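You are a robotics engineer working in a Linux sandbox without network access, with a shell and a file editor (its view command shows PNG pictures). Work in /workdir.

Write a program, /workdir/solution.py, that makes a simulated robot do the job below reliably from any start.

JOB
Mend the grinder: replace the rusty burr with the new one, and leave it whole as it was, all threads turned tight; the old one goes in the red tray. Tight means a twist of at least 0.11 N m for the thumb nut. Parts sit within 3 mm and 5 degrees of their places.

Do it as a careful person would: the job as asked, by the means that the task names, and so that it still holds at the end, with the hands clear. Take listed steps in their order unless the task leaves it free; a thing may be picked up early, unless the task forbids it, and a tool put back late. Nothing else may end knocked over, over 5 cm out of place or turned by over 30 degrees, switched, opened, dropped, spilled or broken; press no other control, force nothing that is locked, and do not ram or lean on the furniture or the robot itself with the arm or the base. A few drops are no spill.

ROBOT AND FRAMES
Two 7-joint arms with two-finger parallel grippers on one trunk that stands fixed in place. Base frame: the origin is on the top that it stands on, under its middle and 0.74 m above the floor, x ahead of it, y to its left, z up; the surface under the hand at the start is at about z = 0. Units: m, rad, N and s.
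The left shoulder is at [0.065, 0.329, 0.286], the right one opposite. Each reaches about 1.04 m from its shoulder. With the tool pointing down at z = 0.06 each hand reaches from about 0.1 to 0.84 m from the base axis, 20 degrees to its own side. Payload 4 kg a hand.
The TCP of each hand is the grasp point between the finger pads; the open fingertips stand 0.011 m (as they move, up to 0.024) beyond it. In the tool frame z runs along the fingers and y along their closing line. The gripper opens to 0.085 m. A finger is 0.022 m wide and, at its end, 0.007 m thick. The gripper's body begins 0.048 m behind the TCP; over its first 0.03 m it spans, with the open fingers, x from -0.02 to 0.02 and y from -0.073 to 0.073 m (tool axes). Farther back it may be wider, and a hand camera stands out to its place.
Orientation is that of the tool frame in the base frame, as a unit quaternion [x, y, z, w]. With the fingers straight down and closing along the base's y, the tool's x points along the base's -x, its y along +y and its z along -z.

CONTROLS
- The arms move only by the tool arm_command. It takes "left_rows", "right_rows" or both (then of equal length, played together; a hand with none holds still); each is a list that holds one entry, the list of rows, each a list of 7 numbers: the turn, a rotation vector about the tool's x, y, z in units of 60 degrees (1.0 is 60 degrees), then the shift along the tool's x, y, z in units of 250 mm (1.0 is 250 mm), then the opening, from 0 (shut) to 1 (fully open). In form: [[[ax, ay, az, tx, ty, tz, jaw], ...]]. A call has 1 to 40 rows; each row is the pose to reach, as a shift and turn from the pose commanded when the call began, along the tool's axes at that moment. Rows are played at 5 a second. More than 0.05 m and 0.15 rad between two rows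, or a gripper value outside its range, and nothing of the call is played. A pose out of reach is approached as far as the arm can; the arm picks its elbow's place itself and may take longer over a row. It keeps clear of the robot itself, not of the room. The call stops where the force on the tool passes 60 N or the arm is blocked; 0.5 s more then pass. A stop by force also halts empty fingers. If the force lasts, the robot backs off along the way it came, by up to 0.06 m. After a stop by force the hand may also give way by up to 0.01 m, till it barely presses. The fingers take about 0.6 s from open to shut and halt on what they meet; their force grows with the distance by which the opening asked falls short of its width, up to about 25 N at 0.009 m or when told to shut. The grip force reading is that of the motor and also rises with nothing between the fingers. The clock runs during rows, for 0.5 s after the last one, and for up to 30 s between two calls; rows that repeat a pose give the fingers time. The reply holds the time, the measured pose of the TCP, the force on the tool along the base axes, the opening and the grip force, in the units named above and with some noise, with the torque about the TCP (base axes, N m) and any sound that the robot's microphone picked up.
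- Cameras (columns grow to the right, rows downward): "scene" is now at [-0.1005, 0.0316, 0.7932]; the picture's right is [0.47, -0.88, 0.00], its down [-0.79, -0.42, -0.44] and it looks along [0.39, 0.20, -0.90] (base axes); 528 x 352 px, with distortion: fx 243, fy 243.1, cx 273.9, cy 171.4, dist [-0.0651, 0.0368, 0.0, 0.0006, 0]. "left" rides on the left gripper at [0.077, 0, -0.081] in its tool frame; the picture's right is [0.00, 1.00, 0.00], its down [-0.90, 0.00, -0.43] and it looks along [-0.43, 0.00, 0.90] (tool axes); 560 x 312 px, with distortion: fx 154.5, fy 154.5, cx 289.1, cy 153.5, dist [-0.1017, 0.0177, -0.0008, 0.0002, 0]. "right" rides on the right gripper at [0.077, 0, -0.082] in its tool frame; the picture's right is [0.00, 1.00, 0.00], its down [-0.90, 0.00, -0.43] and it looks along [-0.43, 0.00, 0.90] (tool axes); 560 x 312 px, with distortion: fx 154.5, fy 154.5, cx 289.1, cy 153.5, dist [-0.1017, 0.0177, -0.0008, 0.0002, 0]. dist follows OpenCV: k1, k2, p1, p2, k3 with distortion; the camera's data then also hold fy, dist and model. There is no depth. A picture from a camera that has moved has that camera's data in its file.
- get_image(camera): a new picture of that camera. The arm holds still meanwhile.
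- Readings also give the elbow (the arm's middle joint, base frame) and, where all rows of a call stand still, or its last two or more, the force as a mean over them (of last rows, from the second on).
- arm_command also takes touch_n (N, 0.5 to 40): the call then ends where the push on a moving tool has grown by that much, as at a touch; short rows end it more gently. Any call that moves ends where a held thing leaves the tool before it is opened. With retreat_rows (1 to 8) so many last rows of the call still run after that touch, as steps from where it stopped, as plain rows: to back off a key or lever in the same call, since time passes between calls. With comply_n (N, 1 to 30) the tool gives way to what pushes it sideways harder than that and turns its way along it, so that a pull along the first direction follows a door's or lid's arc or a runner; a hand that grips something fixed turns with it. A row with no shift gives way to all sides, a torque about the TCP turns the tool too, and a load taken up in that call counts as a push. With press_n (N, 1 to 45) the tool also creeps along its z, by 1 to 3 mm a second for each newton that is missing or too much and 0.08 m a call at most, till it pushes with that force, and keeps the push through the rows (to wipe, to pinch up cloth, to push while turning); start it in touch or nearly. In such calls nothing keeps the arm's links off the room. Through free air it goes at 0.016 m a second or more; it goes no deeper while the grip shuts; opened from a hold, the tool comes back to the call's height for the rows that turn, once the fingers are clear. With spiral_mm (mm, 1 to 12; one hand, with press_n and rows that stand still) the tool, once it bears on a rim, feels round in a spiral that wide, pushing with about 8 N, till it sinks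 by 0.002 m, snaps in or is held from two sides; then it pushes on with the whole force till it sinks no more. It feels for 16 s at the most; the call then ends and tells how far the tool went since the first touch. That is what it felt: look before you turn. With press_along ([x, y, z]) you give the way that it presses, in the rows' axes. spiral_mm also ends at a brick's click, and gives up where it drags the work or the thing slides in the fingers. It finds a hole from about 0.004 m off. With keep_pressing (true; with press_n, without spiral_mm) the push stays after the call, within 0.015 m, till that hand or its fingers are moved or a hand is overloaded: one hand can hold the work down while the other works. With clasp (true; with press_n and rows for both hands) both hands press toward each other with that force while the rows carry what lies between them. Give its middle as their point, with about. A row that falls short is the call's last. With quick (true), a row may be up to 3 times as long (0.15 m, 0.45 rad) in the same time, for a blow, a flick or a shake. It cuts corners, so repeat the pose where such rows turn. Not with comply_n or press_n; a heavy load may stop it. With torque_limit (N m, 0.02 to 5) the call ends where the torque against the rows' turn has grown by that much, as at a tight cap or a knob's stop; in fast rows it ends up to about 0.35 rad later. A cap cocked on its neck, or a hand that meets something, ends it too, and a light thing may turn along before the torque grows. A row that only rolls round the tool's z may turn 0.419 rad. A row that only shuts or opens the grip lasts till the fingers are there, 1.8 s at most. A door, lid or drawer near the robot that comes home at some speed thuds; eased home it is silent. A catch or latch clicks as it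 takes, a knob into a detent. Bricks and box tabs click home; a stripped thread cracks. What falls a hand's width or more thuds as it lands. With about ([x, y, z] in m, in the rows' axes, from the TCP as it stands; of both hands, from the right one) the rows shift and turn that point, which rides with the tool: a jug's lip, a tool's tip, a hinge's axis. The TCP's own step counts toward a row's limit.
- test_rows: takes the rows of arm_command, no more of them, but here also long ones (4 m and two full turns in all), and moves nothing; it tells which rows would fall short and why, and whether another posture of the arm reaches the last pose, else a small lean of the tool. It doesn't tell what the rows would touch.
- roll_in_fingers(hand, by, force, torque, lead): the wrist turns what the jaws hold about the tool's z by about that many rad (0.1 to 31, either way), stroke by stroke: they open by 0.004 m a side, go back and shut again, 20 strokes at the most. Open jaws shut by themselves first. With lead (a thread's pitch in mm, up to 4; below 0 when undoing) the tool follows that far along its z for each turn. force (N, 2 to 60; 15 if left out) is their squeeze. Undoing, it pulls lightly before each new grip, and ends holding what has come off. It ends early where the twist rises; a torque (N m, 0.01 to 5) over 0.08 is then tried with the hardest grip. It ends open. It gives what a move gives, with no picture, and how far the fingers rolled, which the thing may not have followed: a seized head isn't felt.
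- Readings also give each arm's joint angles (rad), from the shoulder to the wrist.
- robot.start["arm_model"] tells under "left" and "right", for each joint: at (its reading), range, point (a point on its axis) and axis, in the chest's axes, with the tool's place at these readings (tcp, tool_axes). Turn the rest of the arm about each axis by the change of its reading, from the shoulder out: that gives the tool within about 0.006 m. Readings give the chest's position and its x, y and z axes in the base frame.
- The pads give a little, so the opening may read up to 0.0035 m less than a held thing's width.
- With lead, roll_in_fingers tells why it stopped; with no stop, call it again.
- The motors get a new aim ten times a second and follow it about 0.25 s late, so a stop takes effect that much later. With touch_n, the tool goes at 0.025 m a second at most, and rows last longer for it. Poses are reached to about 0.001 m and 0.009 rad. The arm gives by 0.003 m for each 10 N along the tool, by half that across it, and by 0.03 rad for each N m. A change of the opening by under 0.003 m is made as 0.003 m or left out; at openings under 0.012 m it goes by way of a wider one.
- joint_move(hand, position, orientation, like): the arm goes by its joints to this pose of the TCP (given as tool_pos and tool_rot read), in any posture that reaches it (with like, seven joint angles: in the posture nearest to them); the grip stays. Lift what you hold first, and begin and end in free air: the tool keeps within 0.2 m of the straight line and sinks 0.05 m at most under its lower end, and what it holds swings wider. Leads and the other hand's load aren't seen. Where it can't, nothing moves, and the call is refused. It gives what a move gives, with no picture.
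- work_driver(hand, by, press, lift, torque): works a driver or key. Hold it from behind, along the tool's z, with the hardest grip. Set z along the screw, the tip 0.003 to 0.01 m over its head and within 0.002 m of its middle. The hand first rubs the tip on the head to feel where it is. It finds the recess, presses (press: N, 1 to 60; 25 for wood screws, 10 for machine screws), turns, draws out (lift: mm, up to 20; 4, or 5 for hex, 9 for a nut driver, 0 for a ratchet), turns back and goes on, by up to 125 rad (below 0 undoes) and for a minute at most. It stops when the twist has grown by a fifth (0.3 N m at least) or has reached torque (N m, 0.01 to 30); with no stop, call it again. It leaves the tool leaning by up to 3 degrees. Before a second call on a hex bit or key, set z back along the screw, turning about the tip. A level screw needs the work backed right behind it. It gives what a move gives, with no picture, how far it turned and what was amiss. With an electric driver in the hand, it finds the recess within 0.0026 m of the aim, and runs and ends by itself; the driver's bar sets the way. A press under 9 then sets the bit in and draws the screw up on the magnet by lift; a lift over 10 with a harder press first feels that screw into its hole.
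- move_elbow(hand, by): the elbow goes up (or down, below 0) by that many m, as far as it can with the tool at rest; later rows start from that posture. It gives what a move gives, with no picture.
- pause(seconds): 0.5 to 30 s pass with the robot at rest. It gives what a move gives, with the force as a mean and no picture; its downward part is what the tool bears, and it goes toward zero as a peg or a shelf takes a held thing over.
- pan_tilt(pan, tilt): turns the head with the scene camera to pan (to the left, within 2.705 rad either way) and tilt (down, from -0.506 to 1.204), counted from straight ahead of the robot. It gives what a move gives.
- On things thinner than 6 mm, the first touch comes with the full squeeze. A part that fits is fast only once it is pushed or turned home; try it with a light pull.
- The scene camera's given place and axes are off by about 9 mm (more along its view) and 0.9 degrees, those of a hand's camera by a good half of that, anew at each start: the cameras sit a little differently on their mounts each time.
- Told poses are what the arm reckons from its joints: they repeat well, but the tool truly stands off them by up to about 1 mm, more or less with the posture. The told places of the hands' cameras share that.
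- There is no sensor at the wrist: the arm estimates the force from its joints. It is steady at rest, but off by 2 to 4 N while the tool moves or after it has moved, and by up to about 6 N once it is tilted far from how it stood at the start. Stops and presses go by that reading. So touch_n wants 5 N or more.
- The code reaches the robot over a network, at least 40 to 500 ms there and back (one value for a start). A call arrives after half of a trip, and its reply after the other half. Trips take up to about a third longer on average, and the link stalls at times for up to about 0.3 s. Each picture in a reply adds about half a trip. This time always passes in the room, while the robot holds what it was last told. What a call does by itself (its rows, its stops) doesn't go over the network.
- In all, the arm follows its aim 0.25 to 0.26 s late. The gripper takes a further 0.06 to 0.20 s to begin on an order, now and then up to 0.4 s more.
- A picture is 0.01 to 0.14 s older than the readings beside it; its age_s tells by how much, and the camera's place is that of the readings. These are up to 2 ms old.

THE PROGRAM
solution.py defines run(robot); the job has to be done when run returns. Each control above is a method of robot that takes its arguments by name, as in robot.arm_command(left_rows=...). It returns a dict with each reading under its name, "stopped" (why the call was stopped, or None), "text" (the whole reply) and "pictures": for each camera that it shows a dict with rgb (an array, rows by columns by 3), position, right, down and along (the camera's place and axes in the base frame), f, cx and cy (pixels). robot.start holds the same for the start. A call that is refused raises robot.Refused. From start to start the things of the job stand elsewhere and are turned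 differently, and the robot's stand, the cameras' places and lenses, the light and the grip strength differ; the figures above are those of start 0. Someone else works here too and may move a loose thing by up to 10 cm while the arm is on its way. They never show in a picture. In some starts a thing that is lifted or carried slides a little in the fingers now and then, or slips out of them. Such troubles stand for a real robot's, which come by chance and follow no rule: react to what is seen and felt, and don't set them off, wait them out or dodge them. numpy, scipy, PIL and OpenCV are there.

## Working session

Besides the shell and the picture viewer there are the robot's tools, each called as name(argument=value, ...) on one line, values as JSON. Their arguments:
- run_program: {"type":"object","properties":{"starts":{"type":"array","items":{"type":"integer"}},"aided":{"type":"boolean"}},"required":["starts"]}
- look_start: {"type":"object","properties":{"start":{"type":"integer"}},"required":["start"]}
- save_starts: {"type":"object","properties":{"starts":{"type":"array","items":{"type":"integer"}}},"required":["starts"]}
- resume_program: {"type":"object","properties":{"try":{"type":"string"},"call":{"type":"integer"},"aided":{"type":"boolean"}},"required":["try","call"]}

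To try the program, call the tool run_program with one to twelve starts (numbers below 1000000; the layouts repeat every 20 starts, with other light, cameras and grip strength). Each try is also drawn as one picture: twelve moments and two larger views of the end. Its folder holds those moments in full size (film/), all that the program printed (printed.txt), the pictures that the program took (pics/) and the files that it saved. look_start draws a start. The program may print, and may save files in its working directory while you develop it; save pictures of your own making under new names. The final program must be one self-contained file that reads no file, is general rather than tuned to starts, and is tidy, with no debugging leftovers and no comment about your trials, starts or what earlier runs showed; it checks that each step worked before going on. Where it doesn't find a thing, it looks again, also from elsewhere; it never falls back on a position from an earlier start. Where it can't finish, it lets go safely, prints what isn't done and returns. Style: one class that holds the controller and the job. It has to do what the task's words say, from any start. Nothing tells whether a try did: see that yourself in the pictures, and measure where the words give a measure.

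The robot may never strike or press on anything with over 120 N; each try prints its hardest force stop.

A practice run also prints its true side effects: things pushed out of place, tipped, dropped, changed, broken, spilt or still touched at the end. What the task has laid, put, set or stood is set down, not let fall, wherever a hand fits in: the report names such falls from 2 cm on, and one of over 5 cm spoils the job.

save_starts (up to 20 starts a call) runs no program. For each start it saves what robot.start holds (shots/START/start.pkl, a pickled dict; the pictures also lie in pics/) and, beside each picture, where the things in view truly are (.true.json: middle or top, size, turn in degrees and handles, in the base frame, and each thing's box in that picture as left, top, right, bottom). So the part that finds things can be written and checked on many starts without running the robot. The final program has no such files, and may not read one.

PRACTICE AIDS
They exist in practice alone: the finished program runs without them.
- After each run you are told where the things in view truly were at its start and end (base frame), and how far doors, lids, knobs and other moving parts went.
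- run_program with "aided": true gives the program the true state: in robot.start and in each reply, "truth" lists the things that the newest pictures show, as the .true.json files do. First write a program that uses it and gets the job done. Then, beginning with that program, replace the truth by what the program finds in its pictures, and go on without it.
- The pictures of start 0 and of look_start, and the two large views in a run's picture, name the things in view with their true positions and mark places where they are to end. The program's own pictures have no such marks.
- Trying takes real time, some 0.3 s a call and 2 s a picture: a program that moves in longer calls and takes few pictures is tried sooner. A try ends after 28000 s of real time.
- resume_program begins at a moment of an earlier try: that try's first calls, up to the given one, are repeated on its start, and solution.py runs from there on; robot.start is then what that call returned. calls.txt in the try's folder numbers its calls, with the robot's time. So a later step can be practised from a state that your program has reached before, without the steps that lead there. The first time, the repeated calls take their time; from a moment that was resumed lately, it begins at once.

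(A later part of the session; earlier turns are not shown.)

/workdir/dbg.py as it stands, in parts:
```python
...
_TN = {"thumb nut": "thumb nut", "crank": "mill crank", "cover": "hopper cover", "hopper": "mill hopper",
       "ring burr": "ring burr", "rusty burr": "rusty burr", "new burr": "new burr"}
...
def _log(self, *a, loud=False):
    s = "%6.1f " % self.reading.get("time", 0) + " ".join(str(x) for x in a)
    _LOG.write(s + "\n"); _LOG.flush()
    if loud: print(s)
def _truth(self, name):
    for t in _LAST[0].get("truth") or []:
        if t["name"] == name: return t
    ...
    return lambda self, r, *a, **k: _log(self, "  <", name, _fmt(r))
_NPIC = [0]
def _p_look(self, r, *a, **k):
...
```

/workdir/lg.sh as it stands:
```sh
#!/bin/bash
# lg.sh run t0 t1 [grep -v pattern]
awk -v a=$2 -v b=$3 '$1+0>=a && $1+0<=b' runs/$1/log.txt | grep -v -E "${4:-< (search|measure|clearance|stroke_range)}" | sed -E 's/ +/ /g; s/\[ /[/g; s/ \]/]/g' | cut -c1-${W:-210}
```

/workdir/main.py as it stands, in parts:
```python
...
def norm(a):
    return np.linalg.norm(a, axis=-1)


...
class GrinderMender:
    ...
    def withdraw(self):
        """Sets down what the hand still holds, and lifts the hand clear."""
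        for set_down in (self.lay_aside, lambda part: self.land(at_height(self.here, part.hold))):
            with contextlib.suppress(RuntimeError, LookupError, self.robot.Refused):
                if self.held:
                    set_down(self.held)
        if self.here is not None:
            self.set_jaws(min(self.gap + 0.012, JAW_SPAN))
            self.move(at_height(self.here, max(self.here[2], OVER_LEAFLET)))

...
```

```bash
cd /workdir; grep -E "HUNT|PINCH|seize|set_down|LOAD" runs/025_start12/log.txt | cut -c1-200; W=170 ./lg.sh 026_start14 0 1000 "< (search|measure|clearance|stroke_range|lower)|look|@.* ok " | head -90
```

```text
 181.6 HUNT thumb nut [0.208 0.157 4.869] 0.0 tilt 90 true ([0.198, 0.155, 0.014], 90)
 181.6   PINCH 14 12.8 [0.1984 0.1558 0.0278 4.8695 0.    ] lean 0.00 w 0.019
 185.1 > seize (thumb nut, [0.1984 0.1558 0.0678 4.8695 0.    ], [0.1984 0.1558 0.0278 4.8695 0.    ]) 
 195.1   < seize True
 204.7 > set_down (thumb nut, [0.2    0.09   4.4025], 0.0000, 4.4025) 
 215.9 HUNT thumb nut [0.208 0.083 4.398] 0.0 tilt 90 true ([0.199, 0.086, 0.014], 90)
 215.9   PINCH 14 1.4 [ 0.1906  0.0884  0.0269  5.969  -0.4363] lean 0.79 w 0.026
 220.7 > seize (thumb nut, [ 0.1745  0.0936  0.0632  5.969  -0.4363], [ 0.1906  0.0884  0.0269  5.969  -0.4363]) 
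 231.4   < seize True
 238.1 > set_down (thumb nut, [0.38   0.19   5.7688], 0.0000, 5.7688) 
 254.3 HUNT thumb nut [0.385 0.188 0.   ] 0.0 tilt 0 true ([0.385, 0.188, 0.01], 0)
 259.8 > seize (thumb nut, [0.3847 0.1871 0.042  5.1605 0.    ], [0.3847 0.1871 0.027  5.1605 0.    ]) 
 265.2   < seize True
 269.7 > set_down (thumb nut, [0.2    0.09   4.4025], 0.0000, 4.4025) 
 253.1 @ [0.3221 0.1548 0.2172 4.6544 -0.0015] NO F [0.4 -0.9 -2.2] gap 0.0403 q [1.02 0.65 -0.09 1.23 0.05 1.26 0.4] right joints allow a turn about the tool's z of: [4.
 253.1 > shift (crank, lay_aside) 
 253.1 > grasp (crank) 
 253.1 > hunt (crank) 
 254.6 IDENT crank near [0.32 0.112 0.] 0.60 [0.268 0.266 3.927] z0.000 t180 ; 0.53 [0.265 0.268 3.77] z0.000 t-74 ; 0.49 [0.162 0.161 4.503] z0.000 t74 TRUE ([0.237, 0.2
 264.7 IDENT crank near [0.206 0.205 0.014] 0.66 [0.269 0.269 3.927] z0.000 t180 ; 0.64 [0.27 0.268 3.927] z0.000 t180 ; 0.49 [0.27 0.269 3.927] z0.000 t0 TRUE ([0.237, 0
 264.7 HUNT crank [0.269 0.269 3.927] 0.0 tilt 180 true ([0.237, 0.235, 0.008], 166)
 264.7 > set_right (crank) 
 264.7 PINCH 3 7.6 [0.2075 0.2066 0.0266 3.927 0.] lean 0.00 w 0.024
 274.7 > seize (crank, [0.2075 0.2066 0.0666 3.927 0.], [0.2075 0.2066 0.0266 3.927 0.]) 
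 285.4 < seize True
 288.1 < free_spot ([0.28 0.13 4.6758], 4.6758)
 290.9 > set_down (crank, [0.28 0.13 4.6758], 0.0000, 4.6758) 
 294.7 @ [0.2782 0.0864 0.027 4.6813 -0.0014] NO F [0.4 -0.6 -1.] gap 0.0256 q [1.02 0.76 -0.1 1.77 0.12 0.62 0.35] goal [0.2784 0.0863 0.0186 4.6758 0.] stopped in row 2
 295.9 @ [0.2781 0.0863 0.027 4.6813 -0.0014] NO F [0.3 -0.9 -1.4] gap 0.0256 q [1.02 0.76 -0.1 1.77 0.12 0.62 0.35] goal [0.2784 0.0863 0.0186 4.6758 0.] stopped in row 
 295.9 < land 0.0044
 304.6 > hunt (crank) 
 306.6 IDENT crank near [0.28 0.13 0.] 0.75 [0.291 0.173 4.974] z0.000 t147 ; 0.65 [0.295 0.173 4.974] z0.000 t74 ; 0.53 [0.294 0.172 4.765] z0.000 t0 TRUE ([0.296, 0.128
 315.9 IDENT crank near [0.301 0.086 0.013] 0.81 [0.293 0.173 4.974] z0.000 t147 ; 0.79 [0.292 0.174 4.974] z0.000 t147 ; 0.45 [0.297 0.173 4.974] z0.000 t74 TRUE ([0.296
 315.9 HUNT crank [0.293 0.173 4.974] 0.0 tilt 147 true ([0.296, 0.128, 0.01], 147)
 315.9 > set_right (crank) 
 315.9 PINCH 5 4.4 [0.2921 0.0837 0.0266 6.545 -0.6109] lean 0.79 w 0.024
 323.3 > seize (crank, [0.27 0.0778 0.0593 6.545 -0.6109], [0.2921 0.0837 0.0266 6.545 -0.6109]) 
 334.3 < seize True
 337.2 < free_spot ([0.28 0.15 5.4918], 5.4918)
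 342.2 > set_down (crank, [0.28 0.15 5.4918], 0.0000, 5.4918) 
 346.3 @ [0.2532 0.1149 0.0305 5.4922 0.787] NO F [2.5 -1.3 -0.5] gap 0.0259 q [0.27 1.06 -0.66 1.83 -0.46 0.5 2.12] goal [0.2537 0.1156 0.0282 5.4918 0.7854] stopped in 
 346.3 < land -0.0017
 348.8 > hunt (crank) 
 352.0 IDENT crank near [0.28 0.15 0.] 0.65 [0.313 0.178 4.084] z0.000 t74 ; 0.53 [0.315 0.178 3.979] z0.000 t147 ; 0.44 [0.31 0.182 3.875] z0.000 t0 TRUE ([0.275, 0.155,
 362.0 IDENT crank near [0.245 0.124 0.013] 0.65 [0.314 0.179 4.084] z0.000 t74 ; 0.65 [0.314 0.179 4.084] z0.000 t74 ; 0.51 [0.316 0.175 3.927] z0.000 t147 TRUE ([0.275,
 362.0 HUNT crank [0.314 0.179 4.084] 0.0 tilt 74 true ([0.275, 0.155, 0.014], 74)
 362.0 > set_right (crank) 
 362.0 PINCH 10 1.7 [0.2396 0.1287 0.0269 2.5133 0.4363] lean -0.59 w 0.024
 372.7 > seize (crank, [0.2259 0.1387 0.0632 2.5133 0.4363], [0.2396 0.1287 0.0269 2.5133 0.4363]) 
 383.2 < seize True
 385.9 < free_spot ([0.28 0.15 2.6918], 2.6918)
 389.5 > set_down (crank, [0.28 0.15 2.6918], 0.0000, 2.6918) 
 393.4 @ [0.2657 0.1109 0.0376 2.6838 -0.5939] NO F [0. -2.6 -0.9] gap 0.0256 q [0.86 0.9 0.12 1.62 -0.79 1.02 -0.67] goal [0.2652 0.1104 0.0296 2.6918 -0.5934] stopped i
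 394.6 @ [0.2657 0.1107 0.0376 2.6917 -0.5939] NO F [-0.1 -2.9 -0.5] gap 0.0256 q [0.86 0.9 0.12 1.62 -0.78 1.02 -0.67] goal [0.2652 0.1104 0.0296 2.6918 -0.5934] stopped
 394.6 < land 0.0040
 396.8 > hunt (crank) 
 399.6 IDENT crank near [0.28 0.15 0.] 0.83 [0.304 0.184 4.189] z0.000 t0 ; 0.67 [0.305 0.186 4.189] z0.000 t180 ; 0.56 [0.304 0.186 4.346] z0.000 t147 TRUE ([0.283, 0.14
 410.7 IDENT crank near [0.262 0.111 0.023] 0.89 [0.305 0.184 4.189] z0.000 t0 ; 0.88 [0.305 0.185 4.189] z0.000 t0 ; 0.62 [0.305 0.184 4.189] z0.000 t180 TRUE ([0.283, 0
 410.7 HUNT crank [0.305 0.184 4.189] 0.0 tilt 0 true ([0.283, 0.147, 0.017], 0)
 410.7 > take_upright (crank) 
 410.7 > locate_part (crank) 
 418.4 PART crank 4.203793861299236 [0.304 0.1843 4.2038] err mm [0.3 0.1] tilt 0 deg -0.1
 422.8 > seize (crank, [0.304 0.1843 0.041 4.2038 0.], [0.304 0.1843 0.026 4.2038 0.]) 
 428.3 < seize True
 428.3 < take_upright True
 428.3 > lay_aside (crank) 
 428.3 < free_spot ([0.2823 0.1524 4.6587], 4.6587)
 431.4 INHAND crank ahead 0.3 aside 0.2 foot -4.2 tilt 3 gap 0.0232 yawerr 0.1
 431.4 < is_bare True
 431.4 > set_down (crank, [0.2823 0.1524 4.6587], 0.0000, 4.6587) 
 436.7 @ [0.2828 0.1521 0.0251 4.6544 0.0001] NO F [1.1 -1.5 -1.6] gap 0.0232 q [1.09 0.85 -0.09 1.54 0.1 0.75 0.3] goal [0.2823 0.1525 0.018 4.6587 0.] stopped in row 2 
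 437.9 @ [0.2829 0.1523 0.0251 4.6544 0.0015] NO F [1. -0.9 -2.6] gap 0.0232 q [1.08 0.85 -0.09 1.54 0.1 0.75 0.3] goal [0.2823 0.1525 0.018 4.6587 0.] stopped in row 1 (
 437.9 < land 0.0031
 440.2 done crank lay_aside
 440.2 end
```

resume_program(try="024_start11", call=299, aided=true)

```text
start 11: the program ran to its end; ended at 792 s after 49 calls; force stops 0; side effects: mill ring was dropped, not set down; mill nut was dropped, not set down; mill cover was dropped, not set down; mill hopper was dropped, not set down; mill crank was dropped, not set down; picture: runs/027_start11/film.png
truly, at the start (base frame, m): coffee grinder middle [0.161, -0.037, 0.079], turned -64.0 degrees; grounds drawer middle [0.143, -0.046, 0.031], turned -64.0 degrees; new burr middle [0.259, -0.334, 0.022], turned 4.0 degrees; mill hopper middle [0.161, -0.037, 0.097], turned -64.0 degrees; hopper cover middle [0.161, -0.037, 0.125], turned -64.0 degrees; mill crank middle [0.18, -0.075, 0.153], turned -64.0 degrees; thumb nut middle [0.161, -0.037, 0.157], turned -64.0 degrees; scrap tray top [0.213, 0.236, 0.004], turned -117.0 degrees; mill leaflet middle [0.604, -0.079, 0.133], turned -102.0 degrees; spares tray middle [0.259, -0.334, 0.006], turned -86.0 degrees
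truly, at the end (base frame, m): coffee grinder middle [0.161, -0.037, 0.079], turned -64.0 degrees; grounds drawer middle [0.143, -0.046, 0.031], turned -64.0 degrees; new burr middle [0.259, -0.334, 0.022], turned 3.0 degrees; ring burr middle [0.279, -0.19, 0.012], turned 21.0 degrees; mill hopper middle [0.399, -0.11, 0.023], turned 58.0 degrees; hopper cover middle [0.399, 0.15, 0.012], turned -87.0 degrees; mill crank middle [0.359, 0.031, 0.017], turned 112.0 degrees; thumb nut middle [0.34, -0.166, 0.01], turned -32.0 degrees; rusty burr middle [0.162, -0.037, 0.08], turned -64.0 degrees; scrap tray top [0.213, 0.237, 0.004], turned -117.0 degrees; spares tray middle [0.259, -0.335, 0.006], turned -87.0 degrees; mill leaflet middle [0.604, -0.079, 0.133], turned -102.0 degrees; red tray middle [0.213, 0.237, 0.013], turned -117.0 degrees
 791.5 end
```

resume_program(try="024_start13", call=240, aided=true)

```text
start 13: the program ran to its end; ended at 596 s after 49 calls; force stops 0; side effects: mill cover was dropped, not set down; mill nut was dropped, not set down; mill crank was dropped, not set down; mill hopper was dropped, not set down; mill ring was dropped, not set down; picture: runs/028_start13/film.png
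truly, at the start (base frame, m): coffee grinder middle [0.252, -0.04, 0.079], turned -57.0 degrees; grounds drawer middle [0.235, -0.051, 0.031], turned -57.0 degrees; new burr middle [0.279, -0.286, 0.022], turned 23.0 degrees; mill hopper middle [0.252, -0.04, 0.097], turned -57.0 degrees; hopper cover middle [0.252, -0.04, 0.125], turned -57.0 degrees; mill crank middle [0.275, -0.076, 0.153], turned -57.0 degrees; thumb nut middle [0.252, -0.04, 0.157], turned -57.0 degrees; scrap tray top [0.289, 0.302, 0.004], turned -110.0 degrees; mill leaflet middle [0.5, 0.185, 0.133], turned -94.0 degrees; spares tray middle [0.279, -0.286, 0.006], turned -67.0 degrees; red tray middle [0.289, 0.302, 0.013], turned -110.0 degrees
truly, at the end (base frame, m): coffee grinder middle [0.252, -0.04, 0.079], turned -57.0 degrees; grounds drawer middle [0.235, -0.051, 0.031], turned -57.0 degrees; new burr middle [0.279, -0.286, 0.022], turned 23.0 degrees; ring burr middle [0.56, -0.21, 0.012], turned -117.0 degrees; mill hopper middle [0.381, -0.409, 0.023], turned -101.0 degrees; hopper cover middle [0.46, -0.309, 0.012], turned -89.0 degrees; mill crank middle [0.42, -0.169, 0.017], turned 116.0 degrees; thumb nut middle [0.16, 0.15, 0.01], turned 3.0 degrees; rusty burr middle [0.252, -0.04, 0.08], turned -57.0 degrees; scrap tray top [0.289, 0.302, 0.004], turned -110.0 degrees; spares tray middle [0.279, -0.286, 0.006], turned -67.0 degrees; mill leaflet middle [0.509, 0.201, 0.133], turned -92.0 degrees
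 596.3 end
```

```bash
cd /workdir; grep -E "HUNT|PINCH|< seize|set_down|LOAD|PART" runs/027_start11/log.txt runs/028_start13/log.txt | cut -d: -f2- | cut -c1-200; grep -E "WARN" runs/024_start13/log.txt | head
```

```text
 684.0 HUNT ring burr [ 0.295 -0.186  0.   ] 0.0 tilt 180 true ([0.294, -0.185, 0.012], 180)
 684.0   PINCH 154 1.9 [ 0.2824 -0.1841  0.0254  2.9671  0.7854] lean -0.61 w 0.051
 706.6   < seize True
 715.3 > set_down (ring burr, [0.4    0.27   3.7518], 0.0000, 3.7518) 
 728.2 HUNT ring burr [0.403 0.293 5.288] 0.0 tilt 90 true ([0.392, 0.286, 0.026], 90)
 728.2   PINCH 10 3.5 [ 0.3909  0.2854  0.0394  0.576  -0.2094] lean 0.84 w 0.051
 745.9   < seize True
 754.2 > set_down (ring burr, [ 0.24   -0.19    0.2976], 0.0000, 0.2976) 
 767.0 HUNT ring burr [ 0.248 -0.186  0.   ] 0.0 tilt 0 true ([0.247, -0.185, 0.012], 0)
 771.7   PART ring burr 0.3131288959684744 [ 0.2479 -0.1853 -0.    ] err mm [ 0.9 -0.3] tilt 0 deg -18.0
 779.3   < seize True
 782.2 > set_down (ring burr, [ 0.28   -0.19    0.3643], 0.0000, 0.3643) 
 497.7 HUNT ring burr [0.121 0.139 5.445] 0.0 tilt 90 true ([0.112, 0.131, 0.026], 90)
 497.7   PINCH 10 7.6 [0.1124 0.131  0.0397 3.8746 0.    ] lean 0.00 w 0.051
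 512.8   < seize True
 518.1 > set_down (ring burr, [0.24   0.15   3.1505], 0.0000, 3.1505) 
 530.6 HUNT ring burr [0.253 0.135 4.712] 0.0 tilt 90 true ([0.24, 0.135, 0.026], 90)
 530.6   PINCH 15 0.3 [0.2352 0.1355 0.0383 3.1416 0.4363] lean -0.61 w 0.051
 545.7   < seize True
 558.1 > set_down (ring burr, [ 0.54   -0.17    2.2691], 0.0000, 2.2691) 
 573.0 HUNT ring burr [ 0.543 -0.173  0.   ] 0.0 tilt 0 true ([0.542, -0.173, 0.012], 0)
 577.3   PART ring burr 2.6622502231958256 [ 0.5423 -0.1732  0.    ] err mm [ 0.3 -0.2] tilt 0 deg 112.0
 585.0   < seize True
 587.7 > set_down (ring burr, [ 0.56   -0.21    2.5835], 0.0000, 2.5835) 
 573.9 WARN left hand out of reach, approached as far as the arm can: row 8 (row 8: the arm would meet the robot's body; short by 0.005 m and 0.0 rad)
 613.3 WARN left hand out of reach, approached as far as the arm can: row 15 (row 15: the arm would meet the other arm; short by 0.011 m and 0.0 rad)
 614.1 WARN left hand out of reach, approached as far as the arm can: row 1 (row 1: the arm would meet the other arm; short by 0.04 m and 0.0 rad)
```

```bash
cd /workdir && python3 - <<'E'
s=open('dbg.py').read()
s=s.replace('''    if self.held:
        t = _truth(self, _TN[self.held.name])''','''    for n in ("mill leaflet", "red tray", "spares tray", "coffee grinder"):
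        t = _truth(self, n)
        if t and "centre" in t:
            c = np.r_[t["centre"][:2], t["yaw"] / 1000]
            if norm(c - _SEEN.setdefault(n, c)) > 0.004:
                _log(self, "MOVED", n, _SEEN[n], c, loud=True); _SEEN[n] = c
    if self.held:
        t = _truth(self, _TN[self.held.name])''',1).replace("_NPIC = [0]","_NPIC = [0]; _SEEN = {}")
open('dbg.py','w').write(s)
E
cat main.py dbg.py > solution.py; python3 -c "import solution"; rm -f log.txt
```

```text
(no output)
```

run_program(starts=[40,41,42,43,44,45,46,47,48,49,50,51], aided=true)

```text
start 40: the program ran to its end; ended at 691 s after 315 calls; force stops 0; side effects: none; picture: runs/029_start40/film.png
truly, at the start (base frame, m): coffee grinder middle [0.252, 0.264, 0.079], turned -124.0 degrees; grounds drawer middle [0.235, 0.276, 0.031], turned -124.0 degrees; new burr middle [0.223, -0.188, 0.022], turned 2.0 degrees; mill hopper middle [0.252, 0.264, 0.097], turned -124.0 degrees; hopper cover middle [0.252, 0.264, 0.125], turned -124.0 degrees; mill crank middle [0.228, 0.229, 0.153], turned -124.0 degrees; thumb nut middle [0.252, 0.264, 0.157], turned -124.0 degrees; scrap tray top [0.259, 0.473, 0.004], turned -109.0 degrees; mill leaflet middle [0.526, 0.274, 0.133], turned -71.0 degrees; red tray middle [0.259, 0.473, 0.013], turned -109.0 degrees
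truly, at the end (base frame, m): coffee grinder middle [0.252, 0.264, 0.079], turned -124.0 degrees; grounds drawer middle [0.236, 0.275, 0.031], turned -124.0 degrees; new burr middle [0.252, 0.264, 0.08], turned -3.0 degrees; mill hopper middle [0.254, 0.264, 0.097], turned -148.0 degrees; hopper cover middle [0.253, 0.264, 0.124], turned -112.0 degrees; mill crank middle [0.229, 0.229, 0.153], turned -125.0 degrees; thumb nut middle [0.252, 0.264, 0.157], turned -31.0 degrees; rusty burr middle [0.262, 0.473, 0.022], turned -152.0 degrees; scrap tray top [0.259, 0.473, 0.004], turned -109.0 degrees; mill leaflet middle [0.526, 0.274, 0.133], turned -71.0 degrees; red tray middle [0.259, 0.473, 0.013], turned -109.0 degrees
The grinder is mended.
 691.0 end; cpu 29 right

start 41: the program ran to its end; ended at 603 s after 319 calls; force stops 0; side effects: none; picture: runs/029_start41/film.png
truly, at the start (base frame, m): coffee grinder middle [0.555, 0.092, 0.079], turned -160.0 degrees; grounds drawer middle [0.548, 0.111, 0.031], turned -160.0 degrees; new burr middle [0.225, 0.065, 0.022], turned -58.0 degrees; mill hopper middle [0.555, 0.092, 0.097], turned -160.0 degrees; hopper cover middle [0.555, 0.092, 0.125], turned -160.0 degrees; mill crank middle [0.515, 0.077, 0.153], turned -160.0 degrees; thumb nut middle [0.555, 0.092, 0.157], turned -160.0 degrees; scrap tray top [0.806, 0.065, 0.004], turned -153.0 degrees; mill leaflet middle [0.565, -0.266, 0.133], turned -162.0 degrees; spares tray middle [0.225, 0.065, 0.006], turned -148.0 degrees
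truly, at the end (base frame, m): coffee grinder middle [0.555, 0.092, 0.079], turned -160.0 degrees; grounds drawer middle [0.548, 0.111, 0.031], turned -160.0 degrees; mill hopper middle [0.555, 0.092, 0.097], turned 142.0 degrees; hopper cover middle [0.555, 0.093, 0.124], turned -160.0 degrees; mill crank middle [0.515, 0.078, 0.153], turned -161.0 degrees; thumb nut middle [0.555, 0.092, 0.157], turned -179.0 degrees; rusty burr middle [0.805, 0.064, 0.022], turned -119.0 degrees; scrap tray top [0.806, 0.065, 0.004], turned -153.0 degrees; red tray middle [0.806, 0.065, 0.013], turned -153.0 degrees; mill leaflet middle [0.565, -0.266, 0.133], turned -162.0 degrees; spares tray middle [0.225, 0.065, 0.006], turned -148.0 degrees
The grinder is mended.
 602.9 end; cpu 30 left

start 42: the program ran to its end; ended at 705 s after 336 calls; force stops 0; side effects: none; picture: runs/029_start42/film.png
truly, at the start (base frame, m): coffee grinder middle [0.249, -0.029, 0.079], turned -113.0 degrees; grounds drawer middle [0.23, -0.021, 0.031], turned -113.0 degrees; new burr middle [0.325, -0.266, 0.022], turned -6.0 degrees; mill hopper middle [0.249, -0.029, 0.097], turned -113.0 degrees; hopper cover middle [0.249, -0.029, 0.125], turned -113.0 degrees; mill crank middle [0.232, -0.068, 0.153], turned -113.0 degrees; thumb nut middle [0.249, -0.029, 0.157], turned -113.0 degrees; scrap tray top [0.33, 0.306, 0.004], turned -112.0 degrees; mill leaflet middle [0.581, 0.087, 0.133], turned -91.0 degrees; spares tray middle [0.325, -0.266, 0.006], turned -96.0 degrees; red tray middle [0.33, 0.306, 0.013], turned -112.0 degrees
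truly, at the end (base frame, m): coffee grinder middle [0.248, -0.029, 0.079], turned -112.0 degrees; grounds drawer middle [0.23, -0.021, 0.031], turned -112.0 degrees; new burr middle [0.248, -0.029, 0.08], turned 5.0 degrees; mill hopper middle [0.248, -0.029, 0.097], turned -104.0 degrees; hopper cover middle [0.248, -0.029, 0.124], turned -122.0 degrees; mill crank middle [0.232, -0.068, 0.153], turned -113.0 degrees; thumb nut middle [0.248, -0.029, 0.157], turned -23.0 degrees; rusty burr middle [0.332, 0.304, 0.022], turned -116.0 degrees; scrap tray top [0.33, 0.306, 0.004], turned -112.0 degrees; spares tray middle [0.325, -0.266, 0.006], turned -96.0 degrees; mill leaflet middle [0.581, 0.087, 0.133], turned -91.0 degrees
The grinder is mended.
 705.2 end; cpu 31 right

start 43: the program ran to its end; ended at 843 s after 437 calls; force stops 1, the hardest at 60 N; side effects: none; picture: runs/029_start43/film.png
truly, at the start (base frame, m): coffee grinder middle [0.439, 0.01, 0.079], turned 40.0 degrees; grounds drawer middle [0.452, -0.005, 0.031], turned 40.0 degrees; new burr middle [0.755, -0.105, 0.022], turned 116.0 degrees; mill hopper middle [0.439, 0.01, 0.097], turned 40.0 degrees; hopper cover middle [0.439, 0.01, 0.125], turned 40.0 degrees; mill crank middle [0.472, 0.037, 0.153], turned 40.0 degrees; thumb nut middle [0.439, 0.01, 0.157], turned 40.0 degrees; scrap tray top [0.15, 0.006, 0.004], turned -17.0 degrees; mill leaflet middle [0.471, 0.292, 0.133], turned -11.0 degrees; spares tray middle [0.755, -0.105, 0.006], turned 26.0 degrees
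truly, at the end (base frame, m): coffee grinder middle [0.44, 0.01, 0.079], turned 40.0 degrees; mill hopper middle [0.44, 0.01, 0.097], turned 39.0 degrees; hopper cover middle [0.44, 0.01, 0.124], turned 26.0 degrees; mill crank middle [0.473, 0.037, 0.153], turned 39.0 degrees; thumb nut middle [0.44, 0.01, 0.157], turned 52.0 degrees; rusty burr middle [0.149, 0.007, 0.022], turned 104.0 degrees; scrap tray top [0.15, 0.006, 0.004], turned -17.0 degrees; mill leaflet middle [0.485, 0.327, 0.133], turned -7.0 degrees; red tray middle [0.15, 0.006, 0.013], turned -17.0 degrees; spares tray middle [0.755, -0.105, 0.006], turned 26.0 degrees
the hopper has left the fingers; looking for it
the hopper has left the fingers; looking for it
the ring burr has left the fingers; looking for it
 328.7 HUNT ring burr [0.297 0.38  4.555] 0.0 tilt 90 true ([0.438, 0.01, 0.074], 0)
 338.9 MOVED mill leaflet [ 0.471  0.292 -0.011] [ 0.472  0.307 -0.014]
 360.4 MOVED mill leaflet [ 0.472  0.307 -0.014] [ 0.468  0.304 -0.015]
 398.7 MOVED mill leaflet [ 0.468  0.304 -0.015] [ 0.485  0.327 -0.007]
 403.8 HUNT ring burr [0.27  0.26  3.194] 0.0 tilt 90 true ([0.438, 0.01, 0.074], 0)
 430.8 HUNT ring burr [0.268 0.279 1.571] 0.0 tilt 90 true ([0.438, 0.01, 0.074], 0)
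 466.8 HUNT ring burr None 0.062 tilt 0 true ([0.438, 0.01, 0.074], 0)
The grinder is mended.
 842.8 end; cpu 61 right

start 44: the program ran to its end; ended at 703 s after 340 calls; force stops 0; side effects: none; picture: runs/029_start44/film.png
truly, at the start (base frame, m): coffee grinder middle [0.168, -0.088, 0.079], turned -104.0 degrees; grounds drawer middle [0.148, -0.083, 0.031], turned -104.0 degrees; new burr middle [0.31, -0.364, 0.022], turned 31.0 degrees; mill hopper middle [0.168, -0.088, 0.097], turned -104.0 degrees; hopper cover middle [0.168, -0.088, 0.125], turned -104.0 degrees; mill crank middle [0.158, -0.129, 0.153], turned -104.0 degrees; thumb nut middle [0.168, -0.088, 0.157], turned -104.0 degrees; scrap tray top [0.211, 0.281, 0.004], turned -105.0 degrees; mill leaflet middle [0.614, -0.063, 0.133], turned -106.0 degrees; spares tray middle [0.31, -0.364, 0.006], turned -59.0 degrees
truly, at the end (base frame, m): coffee grinder middle [0.167, -0.09, 0.079], turned -102.0 degrees; grounds drawer middle [0.147, -0.086, 0.031], turned -102.0 degrees; new burr middle [0.168, -0.09, 0.08], turned 93.0 degrees; mill hopper middle [0.168, -0.089, 0.097], turned -44.0 degrees; hopper cover middle [0.167, -0.089, 0.124], turned -171.0 degrees; mill crank middle [0.159, -0.131, 0.153], turned -102.0 degrees; thumb nut middle [0.167, -0.09, 0.157], turned -85.0 degrees; rusty burr middle [0.213, 0.28, 0.022], turned -116.0 degrees; scrap tray top [0.211, 0.281, 0.004], turned -105.0 degrees; spares tray middle [0.31, -0.364, 0.006], turned -59.0 degrees
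The grinder is mended.
 702.5 end; cpu 32 right

start 45: the program ran to its end; ended at 696 s after 327 calls; force stops 0; side effects: none; picture: runs/029_start45/film.png
truly, at the start (base frame, m): coffee grinder middle [0.216, -0.001, 0.079], turned -63.0 degrees; grounds drawer middle [0.198, -0.01, 0.031], turned -63.0 degrees; new burr middle [0.245, -0.29, 0.022], turned 32.0 degrees; mill hopper middle [0.216, -0.001, 0.097], turned -63.0 degrees; hopper cover middle [0.216, -0.001, 0.125], turned -63.0 degrees; mill crank middle [0.235, -0.039, 0.153], turned -63.0 degrees; thumb nut middle [0.216, -0.001, 0.157], turned -63.0 degrees; scrap tray top [0.281, 0.295, 0.004], turned -66.0 degrees; mill leaflet middle [0.567, -0.054, 0.133], turned -102.0 degrees; red tray middle [0.281, 0.295, 0.013], turned -66.0 degrees; spares tray middle [0.245, -0.29, 0.006], turned -58.0 degrees
truly, at the end (base frame, m): coffee grinder middle [0.216, 0.0, 0.079], turned -63.0 degrees; grounds drawer middle [0.198, -0.009, 0.031], turned -63.0 degrees; mill hopper middle [0.215, -0.001, 0.097], turned -43.0 degrees; hopper cover middle [0.216, -0.001, 0.124], turned 52.0 degrees; mill crank middle [0.234, -0.038, 0.153], turned -64.0 degrees; thumb nut middle [0.216, 0.0, 0.157], turned -171.0 degrees; rusty burr middle [0.283, 0.29, 0.022], turned 130.0 degrees; scrap tray top [0.281, 0.295, 0.004], turned -66.0 degrees; mill leaflet middle [0.567, -0.054, 0.133], turned -102.0 degrees; spares tray middle [0.245, -0.29, 0.006], turned -58.0 degrees; red tray middle [0.281, 0.295, 0.013], turned -66.0 degrees
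The grinder is mended.
 695.9 end; cpu 32 left

start 46: the program ran to its end; ended at 613 s after 318 calls; force stops 0; side effects: none; picture: runs/029_start46/film.png
truly, at the start (base frame, m): coffee grinder middle [0.46, 0.224, 0.079], turned 176.0 degrees; grounds drawer middle [0.462, 0.244, 0.031], turned 176.0 degrees; new burr middle [0.15, 0.093, 0.022], turned -120.0 degrees; mill hopper middle [0.46, 0.224, 0.097], turned 176.0 degrees; hopper cover middle [0.46, 0.224, 0.125], turned 176.0 degrees; mill crank middle [0.418, 0.227, 0.153], turned 176.0 degrees; thumb nut middle [0.46, 0.224, 0.157], turned 176.0 degrees; scrap tray top [0.786, 0.077, 0.004], turned -176.0 degrees; mill leaflet middle [0.412, -0.19, 0.133], turned 160.0 degrees
truly, at the end (base frame, m): coffee grinder middle [0.46, 0.224, 0.079], turned 175.0 degrees; grounds drawer middle [0.462, 0.244, 0.031], turned 175.0 degrees; mill hopper middle [0.459, 0.224, 0.097], turned -172.0 degrees; hopper cover middle [0.46, 0.224, 0.124], turned -150.0 degrees; mill crank middle [0.418, 0.228, 0.153], turned 174.0 degrees; thumb nut middle [0.46, 0.224, 0.157], turned -168.0 degrees; rusty burr middle [0.786, 0.077, 0.022], turned -178.0 degrees; scrap tray top [0.786, 0.077, 0.004], turned -176.0 degrees; spares tray middle [0.15, 0.093, 0.006], turned 150.0 degrees
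The grinder is mended.
 613.2 end; cpu 32 left

start 47: the program ran to its end; ended at 693 s after 322 calls; force stops 0; side effects: none; picture: runs/029_start47/film.png
truly, at the start (base frame, m): coffee grinder middle [0.565, 0.106, 0.079], turned 152.0 degrees; grounds drawer middle [0.574, 0.124, 0.031], turned 152.0 degrees; new burr middle [0.199, 0.071, 0.022], turned -86.0 degrees; mill hopper middle [0.565, 0.106, 0.097], turned 152.0 degrees; hopper cover middle [0.565, 0.106, 0.125], turned 152.0 degrees; mill crank middle [0.527, 0.126, 0.153], turned 152.0 degrees; thumb nut middle [0.565, 0.106, 0.157], turned 152.0 degrees; scrap tray top [0.742, 0.108, 0.004], turned 176.0 degrees; mill leaflet middle [0.533, -0.199, 0.133], turned 170.0 degrees; spares tray middle [0.199, 0.071, 0.006], turned -176.0 degrees
truly, at the end (base frame, m): coffee grinder middle [0.565, 0.106, 0.079], turned 152.0 degrees; grounds drawer middle [0.574, 0.124, 0.031], turned 152.0 degrees; mill hopper middle [0.566, 0.107, 0.097], turned 131.0 degrees; hopper cover middle [0.566, 0.107, 0.124], turned 154.0 degrees; mill crank middle [0.528, 0.127, 0.153], turned 151.0 degrees; thumb nut middle [0.565, 0.106, 0.157], turned 15.0 degrees; rusty burr middle [0.742, 0.106, 0.022], turned -178.0 degrees; scrap tray top [0.742, 0.108, 0.004], turned 176.0 degrees; red tray middle [0.742, 0.108, 0.013], turned 176.0 degrees; mill leaflet middle [0.533, -0.199, 0.133], turned 170.0 degrees
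The grinder is mended.
 692.5 end; cpu 34 left

start 48: the program ran to its end; ended at 643 s after 334 calls; force stops 0; side effects: none; picture: runs/029_start48/film.png
truly, at the start (base frame, m): coffee grinder middle [0.373, -0.087, 0.079], turned -144.0 degrees; grounds drawer middle [0.361, -0.07, 0.031], turned -144.0 degrees; new burr middle [0.247, -0.315, 0.022], turned 36.0 degrees; mill hopper middle [0.373, -0.087, 0.097], turned -144.0 degrees; hopper cover middle [0.373, -0.087, 0.125], turned -144.0 degrees; mill crank middle [0.339, -0.112, 0.153], turned -144.0 degrees; thumb nut middle [0.373, -0.087, 0.157], turned -144.0 degrees; scrap tray top [0.344, 0.286, 0.004], turned -112.0 degrees; spares tray middle [0.247, -0.315, 0.006], turned -54.0 degrees; mill leaflet middle [0.624, 0.019, 0.133], turned -102.0 degrees
truly, at the end (base frame, m): coffee grinder middle [0.373, -0.087, 0.079], turned -144.0 degrees; grounds drawer middle [0.361, -0.07, 0.031], turned -144.0 degrees; mill hopper middle [0.372, -0.087, 0.097], turned -155.0 degrees; hopper cover middle [0.373, -0.087, 0.124], turned 163.0 degrees; mill crank middle [0.339, -0.111, 0.153], turned -145.0 degrees; thumb nut middle [0.373, -0.087, 0.157], turned -152.0 degrees; rusty burr middle [0.346, 0.285, 0.022], turned 37.0 degrees; scrap tray top [0.344, 0.286, 0.004], turned -112.0 degrees; mill leaflet middle [0.624, 0.019, 0.133], turned -102.0 degrees; spares tray middle [0.247, -0.315, 0.006], turned -54.0 degrees
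The grinder is mended.
 643.2 end; cpu 34 left

start 49: the program ran to its end; ended at 675 s after 323 calls; force stops 0; side effects: none; picture: runs/029_start49/film.png
truly, at the start (base frame, m): coffee grinder middle [0.517, 0.111, 0.079], turned -173.0 degrees; grounds drawer middle [0.515, 0.131, 0.031], turned -173.0 degrees; new burr middle [0.214, 0.047, 0.022], turned -120.0 degrees; mill hopper middle [0.517, 0.111, 0.097], turned -173.0 degrees; hopper cover middle [0.517, 0.111, 0.125], turned -173.0 degrees; mill crank middle [0.475, 0.106, 0.153], turned -173.0 degrees; thumb nut middle [0.517, 0.111, 0.157], turned -173.0 degrees; scrap tray top [0.713, 0.121, 0.004], turned 146.0 degrees; mill leaflet middle [0.583, -0.195, 0.133], turned -175.0 degrees; spares tray middle [0.214, 0.047, 0.006], turned 150.0 degrees
truly, at the end (base frame, m): coffee grinder middle [0.517, 0.111, 0.079], turned -173.0 degrees; grounds drawer middle [0.515, 0.131, 0.031], turned -173.0 degrees; mill hopper middle [0.519, 0.111, 0.097], turned 177.0 degrees; hopper cover middle [0.518, 0.111, 0.124], turned -161.0 degrees; mill crank middle [0.475, 0.106, 0.153], turned -174.0 degrees; thumb nut middle [0.517, 0.111, 0.157], turned 142.0 degrees; rusty burr middle [0.712, 0.118, 0.022], turned 173.0 degrees; scrap tray top [0.713, 0.121, 0.004], turned 146.0 degrees; red tray middle [0.713, 0.121, 0.013], turned 146.0 degrees; mill leaflet middle [0.583, -0.195, 0.133], turned -175.0 degrees; spares tray middle [0.214, 0.047, 0.006], turned 150.0 degrees
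The grinder is mended.
 674.8 end; cpu 30 left

start 50: the program ran to its end; ended at 654 s after 326 calls; force stops 0; side effects: none; picture: runs/029_start50/film.png
truly, at the start (base frame, m): coffee grinder middle [0.348, -0.088, 0.079], turned -114.0 degrees; grounds drawer middle [0.329, -0.08, 0.031], turned -114.0 degrees; new burr middle [0.309, -0.305, 0.022], turned 23.0 degrees; mill hopper middle [0.348, -0.088, 0.097], turned -114.0 degrees; hopper cover middle [0.348, -0.088, 0.125], turned -114.0 degrees; mill crank middle [0.331, -0.127, 0.153], turned -114.0 degrees; thumb nut middle [0.348, -0.088, 0.157], turned -114.0 degrees; scrap tray top [0.326, 0.28, 0.004], turned -78.0 degrees; mill leaflet middle [0.608, -0.021, 0.133], turned -82.0 degrees; spares tray middle [0.309, -0.305, 0.006], turned -67.0 degrees; red tray middle [0.326, 0.28, 0.013], turned -78.0 degrees
truly, at the end (base frame, m): coffee grinder middle [0.348, -0.089, 0.079], turned -114.0 degrees; grounds drawer middle [0.329, -0.08, 0.031], turned -114.0 degrees; mill hopper middle [0.348, -0.088, 0.097], turned -158.0 degrees; hopper cover middle [0.348, -0.088, 0.124], turned -68.0 degrees; mill crank middle [0.331, -0.127, 0.153], turned -114.0 degrees; thumb nut middle [0.348, -0.089, 0.157], turned -5.0 degrees; rusty burr middle [0.325, 0.279, 0.022], turned 67.0 degrees; scrap tray top [0.326, 0.28, 0.004], turned -78.0 degrees; mill leaflet middle [0.608, -0.021, 0.133], turned -82.0 degrees; spares tray middle [0.309, -0.305, 0.006], turned -67.0 degrees
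The grinder is mended.
 654.1 end; cpu 32 left

start 51: the program ran to its end; ended at 632 s after 322 calls; force stops 0; side effects: none; picture: runs/029_start51/film.png
truly, at the start (base frame, m): coffee grinder middle [0.161, -0.037, 0.079], turned -64.0 degrees; grounds drawer middle [0.143, -0.046, 0.031], turned -64.0 degrees; new burr middle [0.259, -0.334, 0.022], turned 4.0 degrees; mill hopper middle [0.161, -0.037, 0.097], turned -64.0 degrees; hopper cover middle [0.161, -0.037, 0.125], turned -64.0 degrees; mill crank middle [0.18, -0.075, 0.153], turned -64.0 degrees; thumb nut middle [0.161, -0.037, 0.157], turned -64.0 degrees; scrap tray top [0.213, 0.236, 0.004], turned -117.0 degrees; mill leaflet middle [0.604, -0.079, 0.133], turned -102.0 degrees; spares tray middle [0.259, -0.334, 0.006], turned -86.0 degrees
truly, at the end (base frame, m): coffee grinder middle [0.161, -0.037, 0.079], turned -64.0 degrees; grounds drawer middle [0.143, -0.046, 0.031], turned -64.0 degrees; mill hopper middle [0.162, -0.037, 0.097], turned -65.0 degrees; hopper cover middle [0.162, -0.037, 0.124], turned -75.0 degrees; mill crank middle [0.18, -0.075, 0.153], turned -65.0 degrees; thumb nut middle [0.161, -0.037, 0.157], turned 61.0 degrees; rusty burr middle [0.216, 0.236, 0.022], turned -64.0 degrees; scrap tray top [0.213, 0.236, 0.004], turned -117.0 degrees; red tray middle [0.213, 0.236, 0.013], turned -117.0 degrees; spares tray middle [0.259, -0.334, 0.006], turned -86.0 degrees
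The grinder is mended.
 631.6 end; cpu 33 left
```

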